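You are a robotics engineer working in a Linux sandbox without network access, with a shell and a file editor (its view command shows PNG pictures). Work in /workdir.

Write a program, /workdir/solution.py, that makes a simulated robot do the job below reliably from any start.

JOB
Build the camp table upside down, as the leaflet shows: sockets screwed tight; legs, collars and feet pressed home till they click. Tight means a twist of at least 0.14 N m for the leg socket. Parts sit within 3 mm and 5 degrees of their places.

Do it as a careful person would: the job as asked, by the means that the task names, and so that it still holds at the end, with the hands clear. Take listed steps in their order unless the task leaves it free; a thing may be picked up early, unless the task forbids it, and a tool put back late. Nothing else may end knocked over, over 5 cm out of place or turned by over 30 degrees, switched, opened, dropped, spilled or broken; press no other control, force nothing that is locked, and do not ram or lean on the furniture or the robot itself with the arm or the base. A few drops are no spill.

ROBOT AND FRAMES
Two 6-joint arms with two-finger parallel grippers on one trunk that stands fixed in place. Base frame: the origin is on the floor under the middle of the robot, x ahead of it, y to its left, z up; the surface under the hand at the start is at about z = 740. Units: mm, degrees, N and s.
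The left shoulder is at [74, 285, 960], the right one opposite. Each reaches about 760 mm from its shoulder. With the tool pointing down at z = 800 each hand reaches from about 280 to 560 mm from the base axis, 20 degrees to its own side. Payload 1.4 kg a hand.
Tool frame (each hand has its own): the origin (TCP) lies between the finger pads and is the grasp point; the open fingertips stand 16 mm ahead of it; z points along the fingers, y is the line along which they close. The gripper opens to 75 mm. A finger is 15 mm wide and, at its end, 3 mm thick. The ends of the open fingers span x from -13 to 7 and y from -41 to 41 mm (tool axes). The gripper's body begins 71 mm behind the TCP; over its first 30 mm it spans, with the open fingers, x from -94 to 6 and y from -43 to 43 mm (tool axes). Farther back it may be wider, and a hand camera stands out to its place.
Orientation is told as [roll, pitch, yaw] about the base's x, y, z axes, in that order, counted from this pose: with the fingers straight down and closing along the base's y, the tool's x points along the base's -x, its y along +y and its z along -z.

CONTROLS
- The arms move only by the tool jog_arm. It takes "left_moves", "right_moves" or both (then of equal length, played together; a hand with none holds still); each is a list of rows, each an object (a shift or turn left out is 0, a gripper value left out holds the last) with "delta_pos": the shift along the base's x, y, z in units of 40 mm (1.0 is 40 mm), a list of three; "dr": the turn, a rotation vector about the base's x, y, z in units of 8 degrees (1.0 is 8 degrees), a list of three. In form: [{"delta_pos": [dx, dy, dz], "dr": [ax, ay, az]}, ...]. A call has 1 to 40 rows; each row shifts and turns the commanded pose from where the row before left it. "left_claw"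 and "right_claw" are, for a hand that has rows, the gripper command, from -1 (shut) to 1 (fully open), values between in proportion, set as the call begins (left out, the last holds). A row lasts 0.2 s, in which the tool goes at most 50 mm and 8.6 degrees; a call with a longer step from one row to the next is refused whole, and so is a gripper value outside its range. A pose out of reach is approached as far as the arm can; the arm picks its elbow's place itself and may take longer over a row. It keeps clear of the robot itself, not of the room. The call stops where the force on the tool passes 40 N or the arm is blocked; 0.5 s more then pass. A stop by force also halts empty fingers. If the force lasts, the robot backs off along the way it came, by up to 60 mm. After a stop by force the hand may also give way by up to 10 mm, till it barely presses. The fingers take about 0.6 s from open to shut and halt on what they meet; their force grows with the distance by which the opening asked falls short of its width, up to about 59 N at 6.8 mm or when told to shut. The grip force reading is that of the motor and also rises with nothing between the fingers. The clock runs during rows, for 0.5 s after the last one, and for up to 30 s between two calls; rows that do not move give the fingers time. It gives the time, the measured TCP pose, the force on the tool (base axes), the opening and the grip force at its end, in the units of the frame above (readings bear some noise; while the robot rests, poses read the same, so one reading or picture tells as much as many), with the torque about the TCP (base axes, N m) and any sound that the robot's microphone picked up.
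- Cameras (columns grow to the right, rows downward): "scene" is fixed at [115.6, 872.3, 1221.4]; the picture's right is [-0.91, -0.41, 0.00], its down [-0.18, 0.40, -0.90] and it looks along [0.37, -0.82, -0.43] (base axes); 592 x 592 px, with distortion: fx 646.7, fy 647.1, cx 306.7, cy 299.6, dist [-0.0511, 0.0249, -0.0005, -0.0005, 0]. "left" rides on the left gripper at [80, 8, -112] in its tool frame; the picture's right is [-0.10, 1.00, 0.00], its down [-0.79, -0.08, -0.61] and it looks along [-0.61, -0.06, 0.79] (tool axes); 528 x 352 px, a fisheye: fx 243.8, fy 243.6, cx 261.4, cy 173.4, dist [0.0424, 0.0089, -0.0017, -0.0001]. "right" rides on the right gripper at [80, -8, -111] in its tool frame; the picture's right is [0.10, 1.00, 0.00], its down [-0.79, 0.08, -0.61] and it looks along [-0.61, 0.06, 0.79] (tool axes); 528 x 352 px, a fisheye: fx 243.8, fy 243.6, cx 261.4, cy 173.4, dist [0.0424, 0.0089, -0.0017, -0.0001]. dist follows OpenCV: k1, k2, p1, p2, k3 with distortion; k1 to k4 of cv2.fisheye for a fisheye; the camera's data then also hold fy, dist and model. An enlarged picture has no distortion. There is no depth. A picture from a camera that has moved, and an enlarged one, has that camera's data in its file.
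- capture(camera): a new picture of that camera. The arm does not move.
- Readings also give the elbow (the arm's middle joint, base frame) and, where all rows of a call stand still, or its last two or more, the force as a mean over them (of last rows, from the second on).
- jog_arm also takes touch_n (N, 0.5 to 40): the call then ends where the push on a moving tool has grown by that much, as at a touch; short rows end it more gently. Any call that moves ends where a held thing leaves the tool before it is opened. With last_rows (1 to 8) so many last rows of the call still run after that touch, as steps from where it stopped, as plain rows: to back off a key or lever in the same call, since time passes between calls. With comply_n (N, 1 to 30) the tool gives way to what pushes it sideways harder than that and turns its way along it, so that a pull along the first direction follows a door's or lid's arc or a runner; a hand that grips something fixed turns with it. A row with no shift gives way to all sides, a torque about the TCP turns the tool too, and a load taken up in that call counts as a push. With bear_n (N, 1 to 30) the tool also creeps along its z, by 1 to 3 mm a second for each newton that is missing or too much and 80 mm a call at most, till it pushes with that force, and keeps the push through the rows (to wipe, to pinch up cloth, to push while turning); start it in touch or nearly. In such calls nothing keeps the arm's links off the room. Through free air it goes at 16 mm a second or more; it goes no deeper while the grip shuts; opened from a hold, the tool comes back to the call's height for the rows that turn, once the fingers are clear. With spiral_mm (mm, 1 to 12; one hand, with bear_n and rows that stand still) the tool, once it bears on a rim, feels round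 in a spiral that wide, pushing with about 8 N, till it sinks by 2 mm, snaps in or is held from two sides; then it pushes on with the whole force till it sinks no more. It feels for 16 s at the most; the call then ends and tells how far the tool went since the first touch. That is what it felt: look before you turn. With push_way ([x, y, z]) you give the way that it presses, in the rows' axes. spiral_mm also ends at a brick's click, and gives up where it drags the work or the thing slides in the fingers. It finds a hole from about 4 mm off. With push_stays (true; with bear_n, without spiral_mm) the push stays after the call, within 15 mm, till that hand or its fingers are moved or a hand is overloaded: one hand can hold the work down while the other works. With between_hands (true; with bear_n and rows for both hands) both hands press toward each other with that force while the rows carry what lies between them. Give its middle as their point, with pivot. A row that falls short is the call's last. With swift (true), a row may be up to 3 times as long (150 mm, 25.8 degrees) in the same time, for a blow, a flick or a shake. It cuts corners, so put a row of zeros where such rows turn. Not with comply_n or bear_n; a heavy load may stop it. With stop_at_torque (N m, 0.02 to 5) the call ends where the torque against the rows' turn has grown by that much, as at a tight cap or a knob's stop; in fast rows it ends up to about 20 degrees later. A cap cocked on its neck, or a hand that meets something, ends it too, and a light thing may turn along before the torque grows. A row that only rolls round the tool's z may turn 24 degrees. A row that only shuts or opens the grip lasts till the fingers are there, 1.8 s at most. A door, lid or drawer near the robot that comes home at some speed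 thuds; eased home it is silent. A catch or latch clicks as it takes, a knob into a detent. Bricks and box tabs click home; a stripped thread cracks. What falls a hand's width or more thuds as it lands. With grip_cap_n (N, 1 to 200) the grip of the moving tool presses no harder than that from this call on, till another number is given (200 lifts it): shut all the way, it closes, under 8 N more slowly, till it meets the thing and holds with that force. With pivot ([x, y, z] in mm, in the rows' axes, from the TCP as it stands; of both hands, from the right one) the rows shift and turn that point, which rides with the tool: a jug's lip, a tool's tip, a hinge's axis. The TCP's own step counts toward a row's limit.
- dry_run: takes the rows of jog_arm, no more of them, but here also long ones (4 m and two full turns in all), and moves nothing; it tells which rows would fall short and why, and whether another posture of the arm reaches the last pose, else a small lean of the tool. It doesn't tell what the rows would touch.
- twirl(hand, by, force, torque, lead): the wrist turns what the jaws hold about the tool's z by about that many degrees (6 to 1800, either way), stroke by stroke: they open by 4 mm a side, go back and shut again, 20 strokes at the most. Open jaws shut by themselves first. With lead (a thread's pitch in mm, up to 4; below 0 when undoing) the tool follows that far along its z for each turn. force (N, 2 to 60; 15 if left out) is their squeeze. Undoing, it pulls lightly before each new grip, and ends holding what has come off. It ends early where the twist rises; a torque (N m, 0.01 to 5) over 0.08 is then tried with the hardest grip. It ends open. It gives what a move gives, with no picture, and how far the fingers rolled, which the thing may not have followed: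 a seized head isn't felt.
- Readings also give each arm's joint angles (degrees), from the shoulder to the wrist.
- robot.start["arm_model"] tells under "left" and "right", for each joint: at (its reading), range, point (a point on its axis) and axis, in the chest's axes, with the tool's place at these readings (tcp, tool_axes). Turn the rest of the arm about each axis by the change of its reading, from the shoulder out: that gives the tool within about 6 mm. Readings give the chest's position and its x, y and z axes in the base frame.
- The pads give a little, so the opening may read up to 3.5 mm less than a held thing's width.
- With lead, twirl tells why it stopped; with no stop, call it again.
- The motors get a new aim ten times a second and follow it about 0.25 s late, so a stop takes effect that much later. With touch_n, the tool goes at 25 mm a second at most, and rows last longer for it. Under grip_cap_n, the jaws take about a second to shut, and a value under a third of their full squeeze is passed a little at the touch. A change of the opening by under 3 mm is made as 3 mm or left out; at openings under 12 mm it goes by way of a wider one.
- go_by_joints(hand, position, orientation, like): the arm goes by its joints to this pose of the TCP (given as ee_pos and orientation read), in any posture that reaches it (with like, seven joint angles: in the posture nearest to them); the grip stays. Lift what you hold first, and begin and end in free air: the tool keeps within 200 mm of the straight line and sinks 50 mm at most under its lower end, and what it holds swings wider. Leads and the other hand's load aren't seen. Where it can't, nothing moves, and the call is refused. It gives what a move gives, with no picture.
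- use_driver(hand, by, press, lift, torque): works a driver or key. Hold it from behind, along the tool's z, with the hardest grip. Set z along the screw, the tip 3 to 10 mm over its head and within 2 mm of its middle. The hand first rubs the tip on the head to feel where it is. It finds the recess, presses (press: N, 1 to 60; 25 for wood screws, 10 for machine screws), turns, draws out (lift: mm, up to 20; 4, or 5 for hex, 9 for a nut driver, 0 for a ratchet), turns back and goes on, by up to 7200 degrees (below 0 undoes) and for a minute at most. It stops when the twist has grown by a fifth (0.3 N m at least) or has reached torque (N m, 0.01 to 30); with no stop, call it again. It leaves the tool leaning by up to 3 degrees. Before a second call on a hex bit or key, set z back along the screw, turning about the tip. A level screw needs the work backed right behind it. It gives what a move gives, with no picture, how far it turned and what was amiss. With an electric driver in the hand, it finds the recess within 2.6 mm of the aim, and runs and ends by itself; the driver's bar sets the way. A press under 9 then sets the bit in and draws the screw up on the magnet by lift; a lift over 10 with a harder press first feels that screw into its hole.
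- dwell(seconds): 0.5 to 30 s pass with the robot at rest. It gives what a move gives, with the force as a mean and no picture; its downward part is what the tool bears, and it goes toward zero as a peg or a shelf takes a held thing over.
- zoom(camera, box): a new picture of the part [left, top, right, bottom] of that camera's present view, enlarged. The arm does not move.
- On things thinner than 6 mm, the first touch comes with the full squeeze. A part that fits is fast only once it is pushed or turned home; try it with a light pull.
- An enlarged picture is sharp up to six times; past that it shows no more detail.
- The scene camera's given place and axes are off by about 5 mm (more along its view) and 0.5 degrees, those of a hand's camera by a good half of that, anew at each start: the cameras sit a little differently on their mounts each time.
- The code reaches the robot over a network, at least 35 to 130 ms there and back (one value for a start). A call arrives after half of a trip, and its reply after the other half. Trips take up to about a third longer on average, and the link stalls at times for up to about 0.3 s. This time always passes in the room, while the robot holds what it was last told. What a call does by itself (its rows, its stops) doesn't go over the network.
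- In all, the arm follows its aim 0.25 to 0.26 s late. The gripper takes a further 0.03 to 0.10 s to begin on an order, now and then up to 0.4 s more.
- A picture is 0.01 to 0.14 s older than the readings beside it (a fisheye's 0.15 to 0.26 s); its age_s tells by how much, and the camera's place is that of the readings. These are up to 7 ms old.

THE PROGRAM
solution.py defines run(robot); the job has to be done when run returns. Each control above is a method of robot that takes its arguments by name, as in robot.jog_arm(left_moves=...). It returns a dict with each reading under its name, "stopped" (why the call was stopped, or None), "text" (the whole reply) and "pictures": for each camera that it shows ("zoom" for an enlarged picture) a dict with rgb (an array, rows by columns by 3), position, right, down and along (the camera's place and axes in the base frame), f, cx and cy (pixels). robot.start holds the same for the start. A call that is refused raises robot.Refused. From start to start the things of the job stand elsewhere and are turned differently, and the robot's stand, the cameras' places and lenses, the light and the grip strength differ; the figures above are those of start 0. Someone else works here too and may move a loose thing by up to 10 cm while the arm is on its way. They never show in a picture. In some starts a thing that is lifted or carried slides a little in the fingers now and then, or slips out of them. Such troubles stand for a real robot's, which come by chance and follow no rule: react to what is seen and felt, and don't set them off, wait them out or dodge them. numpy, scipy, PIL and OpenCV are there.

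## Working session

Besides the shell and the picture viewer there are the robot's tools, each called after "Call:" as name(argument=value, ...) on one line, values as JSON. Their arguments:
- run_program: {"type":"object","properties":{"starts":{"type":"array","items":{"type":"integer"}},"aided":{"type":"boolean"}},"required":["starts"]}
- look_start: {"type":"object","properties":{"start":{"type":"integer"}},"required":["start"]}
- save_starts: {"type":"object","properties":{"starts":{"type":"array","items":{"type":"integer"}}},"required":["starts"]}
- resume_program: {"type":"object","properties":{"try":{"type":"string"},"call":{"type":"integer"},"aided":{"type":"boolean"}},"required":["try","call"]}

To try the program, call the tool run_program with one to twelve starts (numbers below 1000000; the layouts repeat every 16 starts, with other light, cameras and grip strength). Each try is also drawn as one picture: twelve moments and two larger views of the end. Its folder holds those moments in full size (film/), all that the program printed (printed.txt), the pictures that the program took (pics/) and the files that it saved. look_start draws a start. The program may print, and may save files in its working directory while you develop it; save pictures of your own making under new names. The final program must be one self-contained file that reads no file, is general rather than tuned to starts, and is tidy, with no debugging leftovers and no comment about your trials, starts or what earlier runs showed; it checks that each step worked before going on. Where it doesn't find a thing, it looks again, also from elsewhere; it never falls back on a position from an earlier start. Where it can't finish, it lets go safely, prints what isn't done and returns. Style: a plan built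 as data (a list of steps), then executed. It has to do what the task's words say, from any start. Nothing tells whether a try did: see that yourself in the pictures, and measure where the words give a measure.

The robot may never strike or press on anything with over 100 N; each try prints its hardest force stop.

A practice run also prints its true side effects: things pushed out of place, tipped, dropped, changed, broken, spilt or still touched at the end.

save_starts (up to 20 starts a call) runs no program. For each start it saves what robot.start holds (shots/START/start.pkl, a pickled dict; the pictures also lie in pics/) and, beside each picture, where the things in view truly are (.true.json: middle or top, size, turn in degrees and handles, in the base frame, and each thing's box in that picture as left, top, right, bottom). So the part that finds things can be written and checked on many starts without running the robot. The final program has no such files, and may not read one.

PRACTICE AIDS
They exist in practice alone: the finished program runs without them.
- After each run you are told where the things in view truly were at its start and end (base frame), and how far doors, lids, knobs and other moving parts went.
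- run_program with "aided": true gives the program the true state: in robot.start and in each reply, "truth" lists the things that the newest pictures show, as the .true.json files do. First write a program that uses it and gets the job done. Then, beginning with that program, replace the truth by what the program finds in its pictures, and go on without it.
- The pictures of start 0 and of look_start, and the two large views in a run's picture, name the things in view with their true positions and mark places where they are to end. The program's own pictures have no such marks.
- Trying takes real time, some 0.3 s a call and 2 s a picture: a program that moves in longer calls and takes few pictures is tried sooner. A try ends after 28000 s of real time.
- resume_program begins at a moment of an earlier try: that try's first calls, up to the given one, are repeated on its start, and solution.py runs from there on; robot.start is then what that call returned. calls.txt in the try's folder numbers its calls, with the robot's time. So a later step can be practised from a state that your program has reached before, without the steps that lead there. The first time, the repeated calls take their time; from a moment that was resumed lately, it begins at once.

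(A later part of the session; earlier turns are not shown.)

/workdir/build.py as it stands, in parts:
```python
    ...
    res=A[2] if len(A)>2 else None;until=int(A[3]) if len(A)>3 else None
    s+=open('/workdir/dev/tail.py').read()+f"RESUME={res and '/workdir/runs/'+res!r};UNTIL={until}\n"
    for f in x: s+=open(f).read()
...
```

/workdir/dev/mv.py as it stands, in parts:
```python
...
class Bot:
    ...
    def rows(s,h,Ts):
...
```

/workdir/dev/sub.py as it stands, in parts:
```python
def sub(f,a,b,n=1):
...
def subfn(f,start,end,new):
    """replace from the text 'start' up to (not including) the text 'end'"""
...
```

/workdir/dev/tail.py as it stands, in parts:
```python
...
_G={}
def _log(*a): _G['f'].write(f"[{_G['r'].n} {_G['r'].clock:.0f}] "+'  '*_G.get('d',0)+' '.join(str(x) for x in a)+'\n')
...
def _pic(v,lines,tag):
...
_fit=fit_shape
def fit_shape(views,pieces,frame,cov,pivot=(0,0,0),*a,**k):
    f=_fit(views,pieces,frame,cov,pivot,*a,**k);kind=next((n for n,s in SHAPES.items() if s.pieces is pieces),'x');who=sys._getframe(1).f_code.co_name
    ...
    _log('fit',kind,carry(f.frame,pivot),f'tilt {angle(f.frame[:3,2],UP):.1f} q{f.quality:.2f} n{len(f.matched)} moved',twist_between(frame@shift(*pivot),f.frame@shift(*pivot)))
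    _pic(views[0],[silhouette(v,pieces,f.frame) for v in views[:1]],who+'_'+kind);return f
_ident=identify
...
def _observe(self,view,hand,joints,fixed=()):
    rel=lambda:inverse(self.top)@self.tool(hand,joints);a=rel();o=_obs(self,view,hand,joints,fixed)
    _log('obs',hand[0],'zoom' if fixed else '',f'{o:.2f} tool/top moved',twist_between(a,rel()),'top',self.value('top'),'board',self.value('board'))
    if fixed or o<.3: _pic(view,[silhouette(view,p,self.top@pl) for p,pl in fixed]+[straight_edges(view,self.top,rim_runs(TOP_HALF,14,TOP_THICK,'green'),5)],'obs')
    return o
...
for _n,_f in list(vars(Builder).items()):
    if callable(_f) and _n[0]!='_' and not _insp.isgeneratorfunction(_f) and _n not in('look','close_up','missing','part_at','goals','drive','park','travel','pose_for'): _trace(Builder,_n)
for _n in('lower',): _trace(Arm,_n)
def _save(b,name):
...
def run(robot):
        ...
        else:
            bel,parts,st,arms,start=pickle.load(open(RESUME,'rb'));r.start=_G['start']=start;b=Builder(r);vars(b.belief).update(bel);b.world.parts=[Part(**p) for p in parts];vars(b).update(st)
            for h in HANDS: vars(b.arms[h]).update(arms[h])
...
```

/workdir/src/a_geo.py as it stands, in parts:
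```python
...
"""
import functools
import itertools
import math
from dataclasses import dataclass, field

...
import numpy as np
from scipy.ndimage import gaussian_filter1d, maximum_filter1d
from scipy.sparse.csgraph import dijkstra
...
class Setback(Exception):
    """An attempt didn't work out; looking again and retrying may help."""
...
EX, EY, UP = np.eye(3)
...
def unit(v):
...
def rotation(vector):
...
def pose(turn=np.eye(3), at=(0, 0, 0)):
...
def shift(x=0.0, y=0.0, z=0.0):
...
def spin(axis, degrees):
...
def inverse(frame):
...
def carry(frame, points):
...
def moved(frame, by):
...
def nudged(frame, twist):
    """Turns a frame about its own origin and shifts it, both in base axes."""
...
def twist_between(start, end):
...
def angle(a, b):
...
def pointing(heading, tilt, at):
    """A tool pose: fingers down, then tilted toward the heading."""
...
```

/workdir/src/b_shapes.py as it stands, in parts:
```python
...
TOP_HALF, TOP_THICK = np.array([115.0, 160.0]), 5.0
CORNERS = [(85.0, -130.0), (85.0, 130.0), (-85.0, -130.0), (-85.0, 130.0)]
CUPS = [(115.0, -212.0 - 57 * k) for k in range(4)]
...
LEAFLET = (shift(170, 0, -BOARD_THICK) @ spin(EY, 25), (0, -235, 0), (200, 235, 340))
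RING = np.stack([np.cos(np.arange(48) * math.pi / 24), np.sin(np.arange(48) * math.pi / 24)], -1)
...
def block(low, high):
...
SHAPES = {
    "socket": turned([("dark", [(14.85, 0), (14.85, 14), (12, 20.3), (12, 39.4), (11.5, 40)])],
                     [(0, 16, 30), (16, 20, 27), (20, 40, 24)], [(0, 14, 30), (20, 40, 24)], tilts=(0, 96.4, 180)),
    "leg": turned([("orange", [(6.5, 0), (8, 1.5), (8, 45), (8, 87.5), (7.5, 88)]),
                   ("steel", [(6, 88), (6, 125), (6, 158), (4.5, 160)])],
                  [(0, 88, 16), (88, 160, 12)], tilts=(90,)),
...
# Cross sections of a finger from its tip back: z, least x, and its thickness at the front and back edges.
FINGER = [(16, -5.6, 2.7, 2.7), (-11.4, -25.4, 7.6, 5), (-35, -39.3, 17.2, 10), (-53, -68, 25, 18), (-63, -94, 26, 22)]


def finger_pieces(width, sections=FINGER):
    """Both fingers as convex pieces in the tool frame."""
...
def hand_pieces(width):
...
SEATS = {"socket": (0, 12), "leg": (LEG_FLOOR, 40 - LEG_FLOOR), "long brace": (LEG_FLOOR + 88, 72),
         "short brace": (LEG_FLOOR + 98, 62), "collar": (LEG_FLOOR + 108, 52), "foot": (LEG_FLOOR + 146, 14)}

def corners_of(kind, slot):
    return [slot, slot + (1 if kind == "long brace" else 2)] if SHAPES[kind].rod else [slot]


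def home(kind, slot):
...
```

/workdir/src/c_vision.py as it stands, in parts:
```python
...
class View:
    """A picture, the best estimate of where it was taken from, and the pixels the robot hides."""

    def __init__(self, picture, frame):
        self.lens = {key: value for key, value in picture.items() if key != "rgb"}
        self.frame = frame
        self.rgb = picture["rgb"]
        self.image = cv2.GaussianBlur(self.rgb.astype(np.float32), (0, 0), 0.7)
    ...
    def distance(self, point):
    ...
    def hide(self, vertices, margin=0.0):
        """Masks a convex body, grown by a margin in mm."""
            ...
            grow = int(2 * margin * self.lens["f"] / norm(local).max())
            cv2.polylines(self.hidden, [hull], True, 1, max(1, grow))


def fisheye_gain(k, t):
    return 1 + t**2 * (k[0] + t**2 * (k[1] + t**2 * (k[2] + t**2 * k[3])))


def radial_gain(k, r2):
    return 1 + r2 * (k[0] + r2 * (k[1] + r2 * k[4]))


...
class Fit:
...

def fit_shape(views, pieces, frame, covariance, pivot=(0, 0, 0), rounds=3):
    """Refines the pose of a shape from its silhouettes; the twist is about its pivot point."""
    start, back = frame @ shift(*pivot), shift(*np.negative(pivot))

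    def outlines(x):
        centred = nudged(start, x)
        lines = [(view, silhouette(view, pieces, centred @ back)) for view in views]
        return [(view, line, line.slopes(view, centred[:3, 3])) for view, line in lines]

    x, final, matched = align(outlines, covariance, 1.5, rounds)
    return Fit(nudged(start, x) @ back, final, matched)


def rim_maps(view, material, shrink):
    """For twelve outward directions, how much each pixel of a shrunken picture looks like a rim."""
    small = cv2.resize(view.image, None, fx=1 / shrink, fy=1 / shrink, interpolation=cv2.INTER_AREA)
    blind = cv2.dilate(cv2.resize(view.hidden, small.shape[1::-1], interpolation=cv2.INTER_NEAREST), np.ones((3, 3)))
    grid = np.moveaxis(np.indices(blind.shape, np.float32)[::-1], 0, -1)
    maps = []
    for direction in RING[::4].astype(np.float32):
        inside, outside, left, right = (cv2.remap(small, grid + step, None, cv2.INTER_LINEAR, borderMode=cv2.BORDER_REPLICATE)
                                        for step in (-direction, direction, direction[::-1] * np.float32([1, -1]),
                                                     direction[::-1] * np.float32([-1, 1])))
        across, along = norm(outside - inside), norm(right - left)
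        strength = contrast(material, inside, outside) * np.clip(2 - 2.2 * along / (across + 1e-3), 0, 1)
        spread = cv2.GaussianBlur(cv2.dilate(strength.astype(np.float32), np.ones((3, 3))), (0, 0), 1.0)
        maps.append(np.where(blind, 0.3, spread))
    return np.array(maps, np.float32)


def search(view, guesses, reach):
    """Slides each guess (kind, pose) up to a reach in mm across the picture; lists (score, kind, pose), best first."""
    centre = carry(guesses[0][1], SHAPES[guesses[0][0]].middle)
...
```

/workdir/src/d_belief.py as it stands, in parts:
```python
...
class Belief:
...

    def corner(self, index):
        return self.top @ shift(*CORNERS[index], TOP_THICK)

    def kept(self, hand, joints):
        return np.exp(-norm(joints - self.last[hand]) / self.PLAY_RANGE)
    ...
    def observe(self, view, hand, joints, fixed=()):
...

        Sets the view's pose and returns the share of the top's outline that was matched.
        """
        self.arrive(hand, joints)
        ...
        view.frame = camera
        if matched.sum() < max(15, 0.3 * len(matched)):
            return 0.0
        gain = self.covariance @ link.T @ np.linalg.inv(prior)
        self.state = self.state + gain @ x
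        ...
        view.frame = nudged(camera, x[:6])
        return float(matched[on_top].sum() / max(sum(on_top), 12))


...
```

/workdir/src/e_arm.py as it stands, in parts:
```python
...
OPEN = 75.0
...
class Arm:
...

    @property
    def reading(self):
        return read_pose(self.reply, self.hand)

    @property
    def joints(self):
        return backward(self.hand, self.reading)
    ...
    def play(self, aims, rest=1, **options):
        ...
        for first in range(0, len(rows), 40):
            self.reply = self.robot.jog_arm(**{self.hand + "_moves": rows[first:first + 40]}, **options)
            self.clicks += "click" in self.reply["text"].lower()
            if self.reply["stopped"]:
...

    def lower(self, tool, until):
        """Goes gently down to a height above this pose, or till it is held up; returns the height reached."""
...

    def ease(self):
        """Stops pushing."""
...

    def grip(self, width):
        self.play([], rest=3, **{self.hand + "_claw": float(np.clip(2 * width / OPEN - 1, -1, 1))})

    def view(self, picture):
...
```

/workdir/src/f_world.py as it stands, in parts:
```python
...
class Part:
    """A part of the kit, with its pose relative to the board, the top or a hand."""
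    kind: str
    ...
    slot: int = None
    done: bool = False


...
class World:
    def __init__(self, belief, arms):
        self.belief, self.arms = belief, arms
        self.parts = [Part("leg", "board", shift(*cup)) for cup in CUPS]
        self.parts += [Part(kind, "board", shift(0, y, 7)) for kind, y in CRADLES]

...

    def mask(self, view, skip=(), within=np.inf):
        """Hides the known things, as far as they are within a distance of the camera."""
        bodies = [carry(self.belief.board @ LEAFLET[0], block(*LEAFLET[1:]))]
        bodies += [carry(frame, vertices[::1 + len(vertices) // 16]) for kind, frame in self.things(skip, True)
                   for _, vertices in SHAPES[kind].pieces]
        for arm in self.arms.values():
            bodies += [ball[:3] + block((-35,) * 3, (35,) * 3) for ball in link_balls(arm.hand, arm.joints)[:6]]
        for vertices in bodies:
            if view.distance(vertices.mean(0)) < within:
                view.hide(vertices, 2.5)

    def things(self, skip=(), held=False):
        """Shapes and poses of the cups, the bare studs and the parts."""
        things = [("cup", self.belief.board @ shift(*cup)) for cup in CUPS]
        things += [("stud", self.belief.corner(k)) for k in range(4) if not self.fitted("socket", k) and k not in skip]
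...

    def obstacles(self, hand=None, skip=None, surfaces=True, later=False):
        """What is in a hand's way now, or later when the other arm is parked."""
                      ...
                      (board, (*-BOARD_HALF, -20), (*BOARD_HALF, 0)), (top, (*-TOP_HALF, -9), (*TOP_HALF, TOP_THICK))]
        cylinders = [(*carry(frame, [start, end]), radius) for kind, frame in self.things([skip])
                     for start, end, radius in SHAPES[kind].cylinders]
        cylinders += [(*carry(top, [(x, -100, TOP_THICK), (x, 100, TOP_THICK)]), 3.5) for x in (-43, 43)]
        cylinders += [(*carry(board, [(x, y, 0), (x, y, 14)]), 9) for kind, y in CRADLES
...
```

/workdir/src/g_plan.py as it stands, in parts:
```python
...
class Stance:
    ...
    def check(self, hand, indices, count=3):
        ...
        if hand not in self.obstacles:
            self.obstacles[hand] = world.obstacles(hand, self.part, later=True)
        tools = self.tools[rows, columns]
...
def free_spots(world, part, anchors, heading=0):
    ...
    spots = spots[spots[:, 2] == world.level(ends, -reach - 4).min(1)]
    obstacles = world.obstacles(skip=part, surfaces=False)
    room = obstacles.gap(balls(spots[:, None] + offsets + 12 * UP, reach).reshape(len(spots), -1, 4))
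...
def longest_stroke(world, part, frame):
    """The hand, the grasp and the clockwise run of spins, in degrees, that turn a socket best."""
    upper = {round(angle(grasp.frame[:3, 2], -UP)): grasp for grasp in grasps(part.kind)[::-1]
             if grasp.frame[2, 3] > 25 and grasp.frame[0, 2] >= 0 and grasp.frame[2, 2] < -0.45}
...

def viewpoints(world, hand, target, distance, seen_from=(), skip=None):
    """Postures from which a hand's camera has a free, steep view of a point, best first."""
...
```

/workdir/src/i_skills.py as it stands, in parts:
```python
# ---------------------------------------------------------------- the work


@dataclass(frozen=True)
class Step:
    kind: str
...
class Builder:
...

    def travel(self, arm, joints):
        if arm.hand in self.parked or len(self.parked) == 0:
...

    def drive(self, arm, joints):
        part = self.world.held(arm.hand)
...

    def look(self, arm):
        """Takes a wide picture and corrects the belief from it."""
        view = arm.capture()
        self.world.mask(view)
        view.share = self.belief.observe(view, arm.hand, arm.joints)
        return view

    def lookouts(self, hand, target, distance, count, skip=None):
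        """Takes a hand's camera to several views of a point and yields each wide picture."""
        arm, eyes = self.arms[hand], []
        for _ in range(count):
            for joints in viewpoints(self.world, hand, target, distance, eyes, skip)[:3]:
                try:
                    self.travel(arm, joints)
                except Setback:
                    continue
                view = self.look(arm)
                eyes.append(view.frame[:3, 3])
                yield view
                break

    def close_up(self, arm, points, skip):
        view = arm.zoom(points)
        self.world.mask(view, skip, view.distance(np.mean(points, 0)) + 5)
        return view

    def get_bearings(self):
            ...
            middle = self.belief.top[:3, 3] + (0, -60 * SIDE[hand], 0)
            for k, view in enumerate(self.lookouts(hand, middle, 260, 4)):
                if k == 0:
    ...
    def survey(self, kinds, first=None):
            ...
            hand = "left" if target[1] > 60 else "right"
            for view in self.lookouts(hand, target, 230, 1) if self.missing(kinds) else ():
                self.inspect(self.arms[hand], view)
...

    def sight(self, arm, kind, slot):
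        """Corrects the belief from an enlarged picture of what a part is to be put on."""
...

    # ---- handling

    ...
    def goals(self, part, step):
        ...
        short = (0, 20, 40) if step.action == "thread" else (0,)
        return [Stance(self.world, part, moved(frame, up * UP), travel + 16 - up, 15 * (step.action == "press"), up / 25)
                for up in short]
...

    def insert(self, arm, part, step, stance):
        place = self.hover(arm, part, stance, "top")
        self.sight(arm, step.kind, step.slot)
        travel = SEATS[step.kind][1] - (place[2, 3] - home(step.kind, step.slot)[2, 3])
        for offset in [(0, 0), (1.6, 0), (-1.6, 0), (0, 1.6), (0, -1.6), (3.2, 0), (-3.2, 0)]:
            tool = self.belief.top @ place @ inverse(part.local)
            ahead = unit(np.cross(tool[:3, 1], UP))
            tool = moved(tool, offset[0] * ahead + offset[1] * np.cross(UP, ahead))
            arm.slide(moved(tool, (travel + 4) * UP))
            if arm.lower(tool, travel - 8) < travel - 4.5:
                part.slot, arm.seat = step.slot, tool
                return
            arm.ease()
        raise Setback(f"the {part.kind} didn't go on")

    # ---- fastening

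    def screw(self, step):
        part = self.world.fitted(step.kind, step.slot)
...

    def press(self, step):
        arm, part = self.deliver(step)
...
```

View /workdir/start0/pics/000_scene.png

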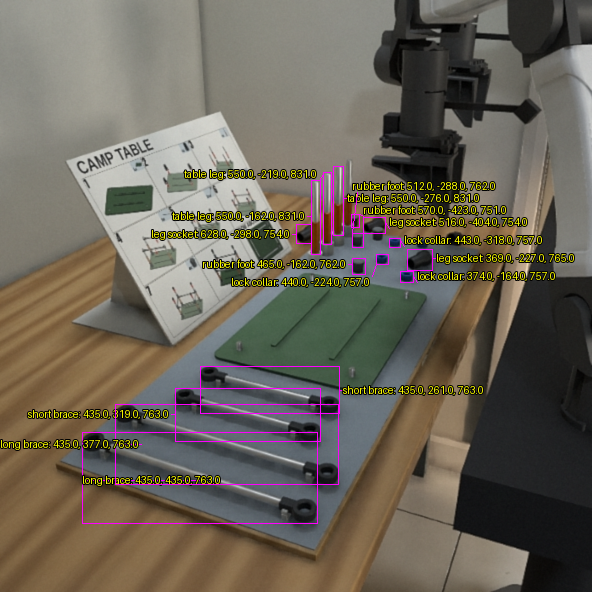

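```bash
cd /workdir; cat dev/x1.py; cat dev/sub.py; cat dev/lib.py | head -60; W=220 dev/o 020_start7 0 999 all | head -90
```

```text
def _exp(self,steps):
    arm=self.arms['left'];part=self.world.held('left');step=steps[0];travel=12
    place=inverse(self.belief.top)@self.world.frame(part);place=home('socket',1)@spin(UP,np.degrees(np.arctan2(place[1,0],place[0,0])))
    for F,off in [(1.5,(0,0)),(1.5,(2.5,0)),(1.5,(-2.5,0)),(1.5,(0,2.5)),(3,(0,0)),(3,(2.5,0)),(3,(-2.5,0)),(3,(0,-2.5))]:
        tool=self.belief.top@place@inverse(part.local);ahead=unit(np.cross(tool[:3,1],UP));A=np.c_[ahead,np.cross(UP,ahead),UP];t0=tool
        tool=moved(tool,A@(*off,0));top0=self.belief.value('top').copy()
        arm.slide(moved(tool,(travel+5)*UP),within=1.2);P=lambda:(arm.tool[:3,3]-t0[:3,3])@A
        _log('F',F,'OFFSET',off,'at',P())
        _play(arm,[arm.pushing(moved(tool,UP*(travel-k/2)),F*k/4) for k in range(5)],rest=0);_log('  touch',P(),'F',np.array(arm.reply['left_force']),'tilt',twist_between(tool,arm.tool)[:3])
        for r in (2,3,4,5,6):
            if P()[2]<travel-4.5: break
            _play(arm,[arm.pushing(moved(tool,A@(r*c,r*s,travel-2)),F) for c,s in RING[::5]],rest=0);_log('  r',r,P(),'F',np.array(arm.reply['left_force']),'tilt',twist_between(tool,arm.tool)[:3])
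        _play(arm,[arm.reading_for(moved(arm.tool,UP*k)) for k in (0,5,10,18,26)]);arm.slide(moved(t0,30*UP),within=0)
        self.belief.loosen('top',[1,3,3]);self.look(arm);self.measure_hold(arm,part);self.sight(arm,step.kind,step.slot);_log('  TOP moved',self.belief.value('top')-top0)
Builder.build=_exp
def sub(f,a,b,n=1):
    p='/workdir/src/'+f if not f.startswith('/') else f
    s=open(p).read();assert s.count(a)>=1,(f,a);assert n==0 or s.count(a)==1,('multi',f,a);open(p,'w').write(s.replace(a,b))
def subfn(f,start,end,new):
    """replace from the text 'start' up to (not including) the text 'end'"""
    p='/workdir/src/'+f;s=open(p).read();i=s.index(start);j=s.index(end,i+1) if end else len(s);open(p,'w').write(s[:i]+new+s[j:])
import glob,os
_src=os.environ.get('SRC','/workdir/src')
for _f in sorted(glob.glob(_src+'/[a-z]_*.py')): exec(compile(open(_f).read(),_f,'exec'),globals())
np.set_printoptions(precision=2,suppress=True,linewidth=170)
[3 123] . settle [619.4 71.4 806.9] lag [ 0.2 -0.4 -0.2 -0.3 -0.8 0.6] F [-5.6 2.1 -0.8] Mz -0.01 w 22.8
[3 123] F 1.5 OFFSET (0, 0) at [ 0.1 0.9 16.3]
[4 125] touch [-2.1 1.3 8.4] F [-3. 0.3 0.7] tilt [ 0.1 0.3 -0. ]
[5 128] r 2 [-2. 0.4 4.2] F [-3.6 1.2 -0.6] tilt [ 0.3 0.5 -0.1]
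[8 130] obs l 0.88 tool/top moved [-0. -0. -1.6 8.5 -3.1 0.1] top [ 0.4 533.4 -59.4] board [ -1.1 537.4 -59.3 749. ]
[8 130] measure_hold left <socket left None>
[9 130] fit socket [615.6 71.7 811.7] tilt 0.4 q0.97 n73 moved [-0.3 -1.1 0. 0.1 0.1 -0.2]
[9 130] sight left socket 1
[10 130] obs l zoom 0.78 tool/top moved [-0.1 -0.2 0.2 -0.2 -0.1 0.9] top [ 0.3 533.7 -59.2] board [ -1.1 537.4 -59.2 749. ]
[10 130] = 0.78
[10 130] TOP moved [ 1.5 -4.4 1.1]
[12 133] F 1.5 OFFSET (2.5, 0) at [ 2.8 0.8 16.8]
[13 135] touch [ 2.2 0.5 13. ] F [-6.2 2.4 3.7] tilt [ 0.1 -0.1 0.4]
[14 137] r 2 [ 3.7 -0.4 12.9] F [-6.2 2.6 3.4] tilt [ 0.1 -0. 0.4]
[15 140] r 3 [ 4.6 -0.5 13.1] F [-1.8 1.1 3.2] tilt [0.2 0. 0.4]
[16 143] r 4 [ 5.5 -0.7 13.1] F [-1.9 1.3 2.3] tilt [0.2 0. 0.4]
[17 146] r 5 [ 5.8 -1. 13.1] F [-1. 1.1 2.3] tilt [ 0.4 -0. 0.6]
[18 148] r 6 [ 7.5 -1.9 13.2] F [-2.4 1.7 2.4] tilt [ 0.4 -0. 0.7]
[21 151] obs l 0.90 tool/top moved [ 0.1 0. -0.2 0.1 -0.9 -0.4] top [ 0.5 533.9 -58.3] board [ -1.1 537.4 -59.2 749.1]
[21 151] measure_hold left <socket left None>
[22 151] fit socket [608.5 72.9 813.4] tilt 1.0 q0.97 n74 moved [-0. -0.1 0. -0.1 0. 0. ]
[22 151] sight left socket 1
[23 151] obs l zoom 0.76 tool/top moved [ 0.1 0. 0.3 -1.4 0.4 -0. ] top [ 0.2 534. -57.9] board [ -1.1 537.5 -58.8 749. ]
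[23 151] = 0.76
[23 151] TOP moved [-0.1 0.3 1.3]
[27 155] F 1.5 OFFSET (-2.5, 0) at [-2.2 0.3 16.5]
[28 157] touch [-4.3 -0.2 11.3] F [ 2. -0.6 0.7] tilt [0. 0.1 0. ]
[29 160] r 2 [-3.8 -0.5 8.7] F [-0.6 0.8 -0.5] tilt [0.1 0.4 0. ]
[30 162] r 3 [-5.7 0.2 5. ] F [-2.9 0.6 -0.6] tilt [0.5 0.9 0.1]
[33 165] obs l 0.90 tool/top moved [ 0. -0. -2.6 12.8 -7.6 -0. ] top [ 2.8 527. -54.2] board [ -1.1 537.5 -58.8 749.1]
[33 165] measure_hold left <socket left None>
[34 165] fit socket [610.3 76.8 818.3] tilt 0.7 q0.96 n77 moved [-0.3 -1. 0. 0. 0.1 -0.2]
[34 165] sight left socket 1
[35 165] obs l zoom 0.86 tool/top moved [ 0. -0.1 0.2 -0.6 0.2 0.3] top [ 2.6 527. -53.9] board [ -1.1 537.6 -58.4 749.1]
[35 165] = 0.86
[35 165] TOP moved [ 2.4 -7. 4. ]
[36 167] F 1.5 OFFSET (0, 2.5) at [-0.6 1.9 17.2]
[37 168] touch [-1.2 1.9 13.4] F [-3.6 2.3 2.4] tilt [-0. -0.2 0.3]
[38 171] r 2 [-0. 2.6 13.5] F [-1.6 1.2 0.9] tilt [ 0.1 -0.1 0.4]
[39 174] r 3 [ 0.8 2.4 13.7] F [-2. 0.3 0.5] tilt [-0. -0. 0.3]
[40 176] r 4 [ 1.5 2.9 13.7] F [-3.2 0.9 0.9] tilt [-0.1 0.1 0.4]
[41 179] r 5 [ 2.4 2.1 13.5] F [-1.3 0.4 0.6] tilt [-0. 0.2 0.5]
[42 182] r 6 [ 2.8 2.7 13.7] F [-2.1 -0.2 2. ] tilt [0.1 0.1 0.6]
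[45 185] obs l 0.94 tool/top moved [ 0. -0. 0.1 1.5 1.3 0. ] top [ 2.6 525.6 -55.1] board [ -1.1 537.6 -58.5 749.1]
[45 185] measure_hold left <socket left None>
[46 185] fit socket [600.6 84.1 823.6] tilt 0.5 q0.99 n75 moved [-0. -0.2 0. -0.1 0. -0.1]
[46 185] sight left socket 1
[47 185] obs l zoom 0.84 tool/top moved [ 0.1 0.1 0.2 -1.6 0.8 -0.6] top [ 2.5 526.3 -54.9] board [ -1.1 537.6 -58. 749.2]
[47 185] = 0.84
[47 185] TOP moved [-0.1 -0.6 -1. ]
[51 189] F 3 OFFSET (0, 0) at [ 0.2 -0.1 16.7]
[52 190] touch [-1.3 -0.6 12.8] F [1.1 0.2 4. ] tilt [ 0.2 0. -0.4]
[53 193] r 2 [-0.8 -0.4 12.6] F [-2.4 0.3 3.5] tilt [ 0.2 0.2 -0.5]
[54 196] r 3 [-0.5 0.3 12.8] F [-2.9 0.4 2.8] tilt [ 0.2 0.1 -0.3]
[55 199] r 4 [ 0.1 -1.4 12.4] F [-2.2 0.5 3.8] tilt [ 0.4 0.4 -0.3]
[56 201] r 5 [ 0.5 -1.6 12.4] F [-2.3 0.6 4.4] tilt [ 0.4 0.4 -0.4]
[57 204] r 6 [ 1.2 -1.2 12.4] F [-2.6 0.5 4.3] tilt [ 0.5 0.5 -0.3]
[60 207] obs l 0.96 tool/top moved [-0. -0.1 -0.3 0.9 -2.4 0.4] top [ 2.8 526.3 -53. ] board [ -1.1 537.6 -58. 749.3]
[60 207] measure_hold left <socket left None>
[61 207] fit socket [595.4 81.2 817.8] tilt 0.7 q0.97 n75 moved [-0. -0. 0. -0.1 0. 0.1]
[61 207] sight left socket 1
[62 207] obs l zoom 0.77 tool/top moved [ 0. -0. 0.3 -1.1 0.3 0.1] top [ 2.6 526.8 -52.7] board [ -1.1 537.6 -57.8 749.3]
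[62 207] = 0.77
[62 207] TOP moved [0.1 0.5 2.2]
[67 212] F 3 OFFSET (2.5, 0) at [ 2.3 0.3 16.3]
[68 213] touch [ 1.4 -0.4 13.6] F [0.6 0.4 3.8] tilt [-0. -0.1 -0.1]
[69 216] r 2 [ 2. -0.5 13.4] F [-2.3 0.8 4.7] tilt [ 0.1 0.2 -0.1]
[70 219] r 3 [ 2.7 -0.4 13.1] F [-2. 1.2 4. ] tilt [ 0.2 0.4 -0.1]
[71 221] r 4 [ 3.3 -0.8 13. ] F [-2.4 0.9 2.7] tilt [ 0.1 0.5 -0.1]
[72 224] r 5 [ 3.7 -1.3 12.9] F [-5.1 2.9 5. ] tilt [ 0.2 0.7 -0.1]
[73 227] r 6 [ 4.9 0.2 12.8] F [-6.9 4. 5.3] tilt [0.4 0.5 0.2]
[75 230] . slide [598.3 82.7 818.9] lag [-0.3 -0.4 0.1 0.8 0.3 2.3] F [ 6.9 -2.3 -0.7] Mz 0.0 w 22.4
[76 230] obs l 0.94 tool/top moved [-0. 0. -0.1 0.7 0.8 -0.2] top [ 2.7 526.4 -53.7] board [ -1.1 537.6 -57.8 749.4]
[76 230] measure_hold left <socket left None>
[77 230] fit socket [598.2 82.7 818.8] tilt 0.5 q0.98 n75 moved [-0. 0. 0. -0.1 0. 0. ]
[77 230] sight left socket 1
[78 230] obs l zoom 0.82 tool/top moved [ 0.1 0.1 0.3 -1.2 0.5 -0.3] top [ 2.5 526.8 -53.4] board [ -1.1 537.6 -57.7 749.4]
[78 230] = 0.82
[78 230] TOP moved [-0.1 -0.1 -0.7]
[82 234] F 3 OFFSET (-2.5, 0) at [-3.1 -0.4 16.1]
[83 235] touch [-5.9 0.3 4.7] F [-0.9 0.3 0.2] tilt [0.2 1.1 0.1]
[85 238] . slide [589. 87.8 802.3] lag [-1.4 -3.2 -0.1 11.1 -5.5 18.4] F [ 4.9 -0.9 -3.6] Mz 0.03 w 22.4
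[86 238] obs l 0.90 tool/top moved [ 0. 0. -1.2 2.4 -4.1 -0.3] top [ 3.6 527. -50.8] board [ -1.2 537.7 -57.8 749.4]
[86 238] measure_hold left <socket left None>
[87 238] fit socket [588.5 87.8 801.9] tilt 2.5 q0.77 n77 moved [-0.3 -1. -0. -0.5 0.2 -0.1]
[87 238] sight left socket 1
[88 238] obs l zoom 0.67 tool/top moved [ 0. 0. 0.1 -0.7 0. -0.3] top [ 3.5 527.1 -50.7] board [ -1.2 537.7 -57.9 749.4]
[88 238] = 0.67
[88 238] TOP moved [1. 0.3 2.7]
[91 242] CRASH File "solution.py", line 1956, in _exp
```

```bash
cd /workdir; ls runs/020_start7 runs/020_start7/dbg runs/020_start7/pics | head -60; cat shots/0/pics/*scene.true.json 2>/dev/null | head -c 1500; ls shots/0 shots/0/pics; du -sh runs; df -h /workdir | tail -1
```

```text
runs/020_start7:
calls.txt
dbg
film
film.png
out.txt
pics
printed.txt
solution.py

runs/020_start7/dbg:
0009_measure_hold_socket.jpg
0010_obs.jpg
0022_measure_hold_socket.jpg
0023_obs.jpg
0034_measure_hold_socket.jpg
0035_obs.jpg
0046_measure_hold_socket.jpg
0047_obs.jpg
0061_measure_hold_socket.jpg
0062_obs.jpg
0077_measure_hold_socket.jpg
0078_obs.jpg
0087_measure_hold_socket.jpg
0088_obs.jpg

runs/020_start7/pics:
104_zoom.json
104_zoom.png
113_left.json
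113_left.png
114_zoom.json
114_zoom.png
115_zoom.json
115_zoom.png
129_left.json
129_left.png
130_zoom.json
130_zoom.png
131_zoom.json
131_zoom.png
142_left.json
142_left.png
143_zoom.json
143_zoom.png
144_zoom.json
144_zoom.png
156_left.json
156_left.png
157_zoom.json
157_zoom.png
158_zoom.json
158_zoom.png
173_left.json
173_left.png
174_zoom.json
174_zoom.png
175_zoom.json
175_zoom.png
191_left.json
{"time_s": 0.0, "things": [{"name": "long brace", "centre": [435.0, 435.0, 763.0], "size": [284.0, 24.0, 10.0], "yaw": 0.0, "tilt": 0, "foot_top_z": [758.0, 768.0], "box": [82, 432, 317, 523]}, {"name": "short brace", "centre": [435.0, 319.0, 763.0], "size": [194.0, 24.0, 10.0], "yaw": 0.0, "tilt": 0, "foot_top_z": [758.0, 768.0], "box": [175, 388, 320, 441]}, {"name": "long brace", "centre": [435.0, 377.0, 763.0], "size": [284.0, 24.0, 10.0], "yaw": 0.0, "tilt": 0, "foot_top_z": [758.0, 768.0], "box": [115, 404, 338, 484]}, {"name": "short brace", "centre": [435.0, 261.0, 763.0], "size": [194.0, 24.0, 10.0], "yaw": 0.0, "tilt": 0, "foot_top_z": [758.0, 768.0], "box": [200, 366, 339, 413]}, {"name": "leg socket", "centre": [369.0, -227.0, 765.0], "size": [30.0, 30.0, 40.0], "yaw": 128.0, "tilt": 96, "foot_top_z": [744.0, 785.0], "box": [407, 249, 432, 270]}, {"name": "table leg", "centre": [550.0, -162.0, 831.0], "size": [16.0, 16.0, 160.0], "yaw": -90.0, "tilt": 0, "foot_top_z": [751.0, 911.0], "box": [311, 180, 320, 254]}, {"name": "lock collar", "centre": [374.0, -164.0, 757.0], "size": [22.0, 22.0, 12.0], "yaw": 56.0, "tilt": 0, "foot_top_z": [751.0, 763.0], "box": [400, 271, 413, 282]}, {"name": "rubber foot", "centre": [465.0, -162.0, 762.0], "size": [23.0, 23.0, 23.0], "yaw": -90.0, "tilt": 0, "foot_top_z": [751.0, 774.0], "box": [352, 258, 365, 274]}, {"name": "leg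 socket", "centre": [516.0, -404.0, 754.0], "size": [30.0, 30.0, 40.0], "yaw": 124.0, "tilt": 96, "foot_tshots/0:
pics
start.pkl

shots/0/pics:
000_left.json
000_left.png
000_left.true.json
000_right.json
000_right.png
000_right.true.json
000_scene.json
000_scene.png
000_scene.true.json
641M	runs
/dev/vda        252G  2.1G   80G   3% /
```

```bash
cd /workdir; cp -r src src_old; cat > /tmp/e1.py <<'EOF'
import sys; sys.path.insert(0,'/workdir/dev')
from sub import *
sub('a_geo.py','import functools\n','import copy\nimport functools\n')
sub('a_geo.py','from scipy.ndimage','from scipy.linalg import block_diag\nfrom scipy.ndimage')
# ---- vision
sub('c_vision.py','''    """A picture, the best estimate of where it was taken from, and the pixels the robot hides."""
''','''    """A picture, where it was taken from (slack is that place's covariance), and the pixels to ignore."""
''')
sub('c_vision.py','''        self.frame = frame
        self.rgb''','''        self.frame, self.slack = frame, 1e-4 * np.eye(3)
        self.rgb''')
sub('c_vision.py','''            cv2.polylines(self.hidden, [hull], True, 1, max(1, grow))
''','''            cv2.polylines(self.hidden, [hull], True, 1, max(1, grow))

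    def without(self, pieces, frame, margin):
        """A copy in which a shape is masked."""
        view = copy.copy(self)
        view.hidden = self.hidden.copy()
        for _, vertices in pieces:
            view.hide(carry(frame, vertices), margin)
        return view
''')
subfn('c_vision.py','def fit_shape','def rim_maps','''def fit_shape(views, pieces, frame, covariance, pivot=(0, 0, 0), rounds=3):
    """Refines the pose of a shape from its silhouettes; the twist is about its pivot point."""
    start, back = frame @ shift(*pivot), shift(*np.negative(pivot))

    def outlines(x):
        entries = []
        for k, view in enumerate(views):
            slack = slice(6 + 3 * k, 9 + 3 * k)
            centred = moved(nudged(start, x[:6]), x[slack])
            line = silhouette(view, pieces, centred @ back)
            slopes = np.zeros((len(line.points), len(x)))
            slopes[:, :6] = line.slopes(view, centred[:3, 3])
            slopes[:, slack] = slopes[:, 3:6]
            entries.append((view, line, slopes))
        return entries

    x, final, matched = align(outlines, block_diag(covariance, *[view.slack for view in views]), 1.5, rounds)
    return Fit(nudged(start, x[:6]) @ back, final[:6, :6], matched)


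def anchored(view, support, frame):
    """The view, shifted until a shape that it shows is exactly at its pose; None if that isn't seen well."""
    fit = fit_shape([view], support.pieces, frame, doubt(0.02, 2.5), support.mouth)
    if fit.quality < 0.45:
        return None
    view = copy.copy(view)
    view.frame = moved(view.frame, carry(frame, support.mouth) - carry(fit.frame, support.mouth))
    view.slack = fit.covariance[3:, 3:] + 0.15**2 * np.eye(3)
    return view


''')
sub('b_shapes.py','''    @property
    def vertices(self):''','''    @property
    def mouth(self):
        return self.height * UP

    @property
    def vertices(self):''')
sub('b_shapes.py','''def corners_of(kind, slot):
    return [slot, slot + (1 if kind == "long brace" else 2)] if SHAPES[kind].rod else [slot]
''','''def supports_of(kind, slot):
    """The kinds and slots of what a part is put on."""
    slots = [slot, slot + (1 if kind == "long brace" else 2)] if SHAPES[kind].rod else [slot]
    return [({"socket": "stud", "leg": "socket"}.get(kind, "leg"), k) for k in slots]
''')
# ---- belief
sub('d_belief.py','''    def corner(self, index):
        return self.top @ shift(*CORNERS[index], TOP_THICK)

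''','')
sub('d_belief.py','''        Sets the view's pose and returns the share of the top's outline that was matched.
''','''        Sets the view's pose. Returns False, and changes nothing, if the outlines aren't where they should be.
''')
sub('d_belief.py','''        if matched.sum() < max(15, 0.3 * len(matched)):
            return 0.0
''','''        if len(matched) < 25:
            return True
        if matched.mean() < 0.3 or sum(on_top) > 30 and matched[on_top].mean() < 0.45:
            return False
''')
sub('d_belief.py','''        return float(matched[on_top].sum() / max(sum(on_top), 12))
''','''        return True
''')
# ---- world
sub('f_world.py','''    """A part of the kit, with its pose relative to the board, the top or a hand."""''','''    """A thing with its pose relative to the board, the top or a hand; the slot is the corner it is on."""''')
sub('f_world.py','''    done: bool = False
''','''    turned: float = 0.0
    done: bool = False
''')
sub('f_world.py','''        self.parts = [Part("leg", "board", shift(*cup)) for cup in CUPS]
''','''        self.parts = [Part(kind, "board", shift(*cup)) for cup in CUPS for kind in ("cup", "leg")]
        self.parts += [Part("stud", "top", shift(*corner, TOP_THICK), slot) for slot, corner in enumerate(CORNERS)]
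''')
subfn('f_world.py','    def mask(','    def obstacles(','''    def mask(self, view, skip=(), within=np.inf):
        """Hides the arms and the known things, as far as they are within a distance of the camera."""
        bodies = [carry(self.belief.board @ LEAFLET[0], block(*LEAFLET[1:]))]
        bodies += [carry(self.frame(part), vertices[::1 + len(vertices) // 16]) for part in self.parts
                   if part not in skip for _, vertices in SHAPES[part.kind].pieces]
        for arm in self.arms.values():
            bodies += [ball[:3] + block((-35,) * 3, (35,) * 3) for ball in link_balls(arm.hand, arm.joints)[:6]]
            if view.distance(self.belief.camera(arm.hand, arm.joints)[:3, 3]) > 30:
                bodies += [carry(arm.tool, vertices) for vertices in hand_pieces(arm.width) + [CAMERA_BODY]]
        for vertices in bodies:
            if view.distance(vertices.mean(0)) < within:
                view.hide(vertices, 2.5)

''')
sub('f_world.py','''    def obstacles(self, hand=None, skip=None, surfaces=True, later=False):''','''    def obstacles(self, hand=None, skip=(), surfaces=True, later=False):''')
sub('f_world.py','''        cylinders = [(*carry(frame, [start, end]), radius) for kind, frame in self.things([skip])
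                     for start, end, radius in SHAPES[kind].cylinders]
''','''        cylinders = [(*carry(self.frame(part), [start, end]), radius) for part in self.parts
                     if part not in skip and part.base != hand for start, end, radius in SHAPES[part.kind].cylinders]
''')
sub('b_shapes.py','''def finger_pieces(''','''CAMERA_BODY = block((7, -22, -140), (105, 22, -105))


def finger_pieces(''')
sub('b_shapes.py','''(-63, -94, 26, 22)]


CAMERA''','''(-63, -94, 26, 22)]
CAMERA''')
sub('g_plan.py','world.obstacles(hand, self.part, later=True)','world.obstacles(hand, [self.part], later=True)')
sub('g_plan.py','world.obstacles(skip=part, surfaces=False)','world.obstacles(skip=[part], surfaces=False)')
subfn('g_plan.py','def viewpoints',None,'''def viewpoints(world, hand, targets, distance, seen_from=(), skip=(), beside=None):
    """Postures from which a hand's camera has a free view of some points, best first.

    The view is steep, or from the side where it is to watch the arm beside it at work.
    """
    target = np.mean(targets, 0)
    turns = np.array([pointing(heading, tilt, (0, 0, 0)) for heading in range(-120, 121, 15) for tilt in range(-15, 96, 10)])
    rays = np.concatenate([turns[:, :3, :3] @ rotation(-a * EY)[:, 2] for a in (12, 27)] * 4)
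    ranges = np.repeat(distance * np.array([1, 1.25, 1.5, 1.8]), len(rays) // 4)
    eyes = target - rays * ranges[:, None]
    turns = np.concatenate([turns] * 8)
    joints = world.belief.joints_for(hand, moved(turns, eyes - turns[:, :3, :3] @ EYE[:3, 3]), 2)
    costs = (strain(joints) + np.abs(angle(rays, -UP) - (60 if beside else 0)) / 40 + ranges / distance
             + np.abs(joints[:, 4:] - [90, 0]).sum(-1) / 200 + joint_span(joints, world.arms[hand].joints) / 1500)
    for eye in seen_from:
        costs += 2 * np.maximum(0, 1 - angle(rays, target - eye) / 30)
        if beside:
            costs += 1.5 * np.abs(unit(rays[:, :2]) @ unit((target - eye)[:2])) ** 2 / len(seen_from)
    order = np.argsort(costs)[:min(400, np.isfinite(costs).sum())]
    order = order[world.gaps(world.obstacles(hand, later=not beside), hand, joints[order], OPEN) > 20][:80]
    things = world.obstacles(skip=skip, surfaces=False)
    for point in targets if len(order) else ():
        sights = point + (eyes[order] - point)[:, None] * np.linspace(0.08, 1, 30)[:, None]
        hidden = things.gap(balls(sights, 12).reshape(-1, 30, 4)) < 0
        if beside:
            cover = np.vstack([carry_balls(beside.tool, hand_balls(round(beside.width))), link_balls(beside.hand, beside.joints)])
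            hidden |= (cdist(sights.reshape(-1, 3), cover[:, :3]) < cover[:, 3] + 9).reshape(len(order), -1).any(1)
        costs[order] += 1.5 * hidden
    return list(joints[order[np.argsort(costs[order])]])
''')
# ---- arm
sub('e_arm.py','''            self.reply = self.robot.jog_arm(**{self.hand + "_moves": rows[first:first + 40]}, **options)
''','''            self.reply = self.robot.jog_arm(**{self.hand + "_moves": rows[first:first + 40]}, **options)
''')
subfn('e_arm.py','    def lower(','    def ease(','''    def seek(self, tool, depth=3.5):
        """Lets the held part feel its way, pressing lightly, into an opening that it touches at this pose."""
        bias = np.zeros(6)
        for k in range(12):
            goal = moved(tool, np.r_[0.25 * max(0, k - 3) * RING[19 * k % len(RING)], 0])
            self.play([self.pushing(moved(nudged(goal, bias), -2.5 * UP), min(0.4 * k, 1.6))], rest=0)
            error = twist_between(self.tool, goal)
            if error[5] > depth:
                return True
            bias[:5] += np.clip(0.8 * error[:5], -2, 2) * (error[5] < 1.5)
        return False

    def lower(self, tool, until):
        """Goes gently down to a height above this pose, or till it is held up; returns the height reached."""
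        aimed = self.aim[2, 3] - self.reading[2, 3] + self.tool[2, 3] - tool[2, 3]
        while True:
            height = self.tool[2, 3] - tool[2, 3]
            if height < until + 0.5 or height - aimed > 10:
                return height
            step = np.clip(height - until, 2.5, 5 if height - aimed > 4 else 8)
            aimed -= step
            self.play([self.reading_for(moved(tool, aimed * UP))], rest=0)

''')
sub('e_arm.py','''    def grip(self, width):
        self.play([], rest=3, **{self.hand + "_claw": float(np.clip(2 * width / OPEN - 1, -1, 1))})
''','''    def grip(self, width, squeeze=200):
        self.play([], rest=3, grip_cap_n=squeeze, **{self.hand + "_claw": float(np.clip(2 * width / OPEN - 1, -1, 1))})
''')
# ---- skills
subfn('i_skills.py','    def travel(','    def drive(','''    def other(self, arm):
        return self.arms["left" if arm.hand == "right" else "right"]

    def travel(self, arm, joints):
        self.park(self.other(arm))
        self.drive(arm, joints)

''')
subfn('i_skills.py','    def look(','    def close_up(','''    def look(self, arm):
        """Takes a wide picture and corrects the belief from it, allowing for the top having been pushed."""
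        view, covariance = arm.capture(), self.belief.covariance.copy()
        self.world.mask(view)
        for pushed in (0, 5, 15):
            self.belief.loosen("top", pushed * np.array([0.3, 1, 1]))
            if self.belief.observe(view, arm.hand, arm.joints):
                return view
        self.belief.covariance = covariance
        return view

    def lookouts(self, arm, targets, distance, count, eyes=(), skip=(), beside=None):
        """Takes a hand's camera to several views of some points and yields each wide picture."""
        eyes = list(eyes)
        for _ in range(count):
            for joints in viewpoints(self.world, arm.hand, targets, distance, eyes, skip, beside)[:3]:
                try:
                    (self.drive if beside else self.travel)(arm, joints)
                except Setback:
                    continue
                view = self.look(arm)
                eyes.append(view.frame[:3, 3])
                yield view
                break

''')
sub('i_skills.py','self.lookouts(hand, middle, 260, 4)','self.lookouts(arm, [middle], 260, 4)')
sub('i_skills.py','self.lookouts(hand, target, 230, 1)','self.lookouts(self.arms[hand], [target], 230, 1)')
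subfn('i_skills.py','    def sight(','    # ---- handling','''    def gauge(self, arm, part, step):
        """Measures a held part against what it goes on, with the other hand's camera as a second eye."""
        world, shape = self.world, SHAPES[part.kind]
        supports = [world.fitted(*support) for support in supports_of(step.kind, step.slot)]
        shots = []

        def mouths():
            return np.array([carry(world.frame(support), SHAPES[support.kind].mouth) for support in supports])

        def shoot(viewer):
            for support, mouth in zip(supports, mouths()):
                if in_view(carry(inverse(viewer.tool), [mouth]), viewer.width)[0]:
                    shots.append((self.close_up(viewer, mouth + block((-20, -20, -20), (20, 20, 40)), [part, support]), support))

        shoot(arm)
        eyes = [view.frame[:3, 3] for view, _ in shots]
        for _ in self.lookouts(self.other(arm), mouths(), 230, 4, eyes, [part, *supports], arm):
            shoot(self.other(arm))
            views = []
            for view, support in shots:
                found = anchored(view.without(shape.pieces, world.frame(part), 3), SHAPES[support.kind], world.frame(support))
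                if found:
                    found.hidden = view.hidden
                    views.append(found)
            fit = fit_shape(views, shape.pieces, world.frame(part), doubt(1.5, 2.5), rounds=4)
            spread = np.linalg.eigvalsh(fit.covariance[3:, 3:])[-1] + np.radians(shape.rod) ** 2 * fit.covariance[2, 2]
            if fit.quality > 0.55 and spread < 0.45**2:
                world.put(part, fit.frame, arm.hand)
                return
        raise Setback(f"the {part.kind} and its seat can't be made out")

''')
subfn('i_skills.py','    def insert(','    # ---- fastening','''    def insert(self, arm, part, step, stance):
        place = self.hover(arm, part, stance, "top")
        mouth = home(step.kind, step.slot)[2, 3] + SEATS[step.kind][1] - place[2, 3]
        for _ in range(3):
            arm.slide(self.belief.top @ place @ shift(z=mouth + 12) @ inverse(part.local), within=1.0)
            self.gauge(arm, part, step)
            tool = self.belief.top @ place @ inverse(part.local)
            arm.slide(moved(tool, (mouth + 3) * UP), within=0.7)
            if arm.seek(moved(tool, mouth * UP)):
                part.slot, arm.seat = step.slot, tool
                return
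            arm.ease()
            self.belief.loosen("top", [0.7, 2, 2])
        raise Setback(f"the {part.kind} didn't go on")

''')
subfn('i_skills.py','    def screw(','    def press(','''    def pinch(self, arm, tool, width, squeeze):
        arm.aim = arm.reading
        arm.slide(tool, within=1.2)
        arm.grip(0, squeeze)
        if not -4.5 < arm.width - width < 2.5:
            raise Setback("the fingers didn't close on the socket as they should")

    def screw(self, step):
        world, part, seat = self.world, self.world.fitted(step.kind, step.slot), home(step.kind, step.slot)
        if part is None:
            arm, part = self.deliver(step)
            arm.lower(arm.seat, 4.5)
            arm.ease()
            self.release(arm, part, self.belief.top @ seat @ shift(z=4), "top")
            self.belief.loosen("top", [1.5, 4, 4])
            self.look(arm)
        hand, grasp, spins = longest_stroke(world, part, pose(at=(self.belief.top @ seat)[:3, 3]))
        arm = self.arms[hand]

        def tools(spins):
            return pose(at=world.frame(part)[:3, 3]) @ spin(UP, spins) @ grasp.frame

        def watch():
            before = self.belief.value("top")[0]
            self.belief.loosen("top", [1.5, 2, 2])
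            self.look(arm)
            return before - self.belief.value("top")[0]

        arm.grip(grasp.opening)
        self.travel(arm, self.belief.joints_for(hand, tools(spins[0]) @ shift(z=-BACK_OFF)))
        watch()
        while not part.done and part.turned < 3 * THREAD:
            self.pinch(arm, tools(spins[0]), grasp.width, LIGHT_GRIP)
            run = tools(np.linspace(spins[0], spins[-1], int(1.4 * len(spins))))
            arm.play(arm.reading_for(run))
            arm.grip(grasp.opening)
            arm.play(arm.reading_for(run[::-1]), rest=0)
            watch()
            part.turned += spins[0] - spins[-1]
            part.local = seat @ shift(z=max(0.0, 4 * (1 - part.turned / THREAD)))
            if part.turned > THREAD + 60:
                self.pinch(arm, tools(spins[0]), grasp.width, 200)
                for turn in range(4, 41, 4):
                    arm.play([arm.reading_for(tools(spins[0] - turn))])
                    if watch() > 1.5:
                        part.done = True
                        break
                arm.grip(grasp.opening)
        arm.aim = arm.reading
        arm.slide(arm.tool @ shift(z=-BACK_OFF), within=0)

''')
sub('i_skills.py','''@dataclass(frozen=True)
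class Step''','''THREAD = 1080.0
LIGHT_GRIP = 3.0


@dataclass(frozen=True)
class Step''')
sub('i_skills.py','''# ---------------------------------------------------------------- the work


''','''# ---------------------------------------------------------------- the work

''')
sub('i_skills.py','travel + 16 - up','travel + 14 - up')
sub('g_plan.py','''    upper = {round(angle(grasp.frame[:3, 2], -UP)): grasp for grasp''','''    upper = {round(angle(grasp.frame[:3, 2], -UP)): replace(grasp, opening=44) for grasp''')
sub('a_geo.py','import dataclass, field','import dataclass, field, replace')
# ---- harness
T='/workdir/dev/tail.py'
sub(T,"""f'{o:.2f} tool/top moved'""","""o,'tool/top moved'""")
sub(T,"if fixed or o<.3:","if fixed or not o:")
sub(T,"""    _pic(views[0],[silhouette(v,pieces,f.frame) for v in views[:1]],who+'_'+kind);return f""","""    if who=='gauge': _log('  sd',np.sqrt(np.diag(f.covariance))*10,'eyes',*[(v.frame[:3,3]-f.frame[:3,3]).round() for v in views])
    _G['i']=_G.get('i',0)+1
    for k,v in enumerate(views): _pic(v,[silhouette(v,pieces,f.frame)],f"{who}_{kind}_{_G['i']}_{k}")
    return f""")
sub(T,"b.world.parts=[Part(**p) for p in parts];","b.world.parts=[p for p in b.world.parts if p.kind in('cup','stud') and not any(q['kind']=='cup' for q in parts)]+[Part(**p) for p in parts];")
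sub(T,"for _n in('lower',)","for _n in('lower','seek')")
sub(T,"not in('look',","not in('other','look',")
EOF
python /tmp/e1.py; grep -n "things(\|corner(\|corners_of\|sight(" src/*.py; python build.py dev 015_start7/cp00.pkl 1
```

```text
['[61 88]   CHECKPOINT cp00 pics 42 cpu 38\n']
```

Call:
resume_program(try="015_start7", call=61)

```text
start 7: the program ran to its end; ended at 338 s after 167 calls; force stops 0; side effects: ct socket is still touched; picture: runs/021_start7/film.png
truly, at the start (base frame, mm): long brace middle [535.0, 335.0, 763.0], turned 0.0 degrees; short brace middle [535.0, 219.0, 763.0], turned 0.0 degrees; long brace middle [535.0, 277.0, 763.0], turned 0.0 degrees; short brace middle [535.0, 161.0, 763.0], turned 0.0 degrees; leg socket middle [565.0, -507.0, 754.0], turned 122.0 degrees; table leg middle [650.0, -262.0, 831.0], turned -90.0 degrees; lock collar middle [492.0, -247.0, 757.0], turned 143.0 degrees; rubber foot middle [542.0, -251.0, 762.0], turned -130.0 degrees; leg socket middle [341.0, -123.0, 760.0], turned -165.0 degrees; table leg middle [650.0, -319.0, 831.0], turned -90.0 degrees; lock collar middle [378.0, -238.0, 757.0], turned -111.0 degrees; rubber foot middle [617.0, -314.0, 762.0], turned 3.0 degrees; leg socket middle [356.0, -310.0, 754.0], turned 74.0 degrees; table leg middle [650.0, -376.0, 831.0], turned -90.0 degrees; lock collar middle [486.0, -398.0, 757.0], turned -3.0 degrees; rubber foot middle [565.0, -376.0, 762.0], turned -90.0 degrees
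truly, at the end (base frame, mm): long brace middle [535.0, 335.0, 763.0], turned 0.0 degrees; short brace middle [535.0, 219.0, 763.0], turned 0.0 degrees; long brace middle [535.0, 277.0, 763.0], turned 0.0 degrees; short brace middle [535.0, 161.0, 763.0], turned 0.0 degrees; leg socket middle [565.0, -507.0, 754.0], turned 122.0 degrees; table leg middle [650.0, -262.0, 831.0], turned -90.0 degrees; lock collar middle [492.0, -247.0, 757.0], turned 143.0 degrees; rubber foot middle [542.0, -251.0, 762.0], turned -130.0 degrees; leg socket middle [607.0, 89.0, 777.0], turned -41.0 degrees; table leg middle [650.0, -319.0, 831.0], turned -90.0 degrees; lock collar middle [378.0, -238.0, 757.0], turned -111.0 degrees; rubber foot middle [617.0, -314.0, 762.0], turned 3.0 degrees; leg socket middle [356.0, -310.0, 754.0], turned 74.0 degrees; table leg middle [650.0, -376.0, 831.0], turned -90.0 degrees; lock collar middle [486.0, -398.0, 757.0], turned -3.0 degrees; rubber foot middle [565.0, -376.0, 762.0], turned -90.0 degrees
```

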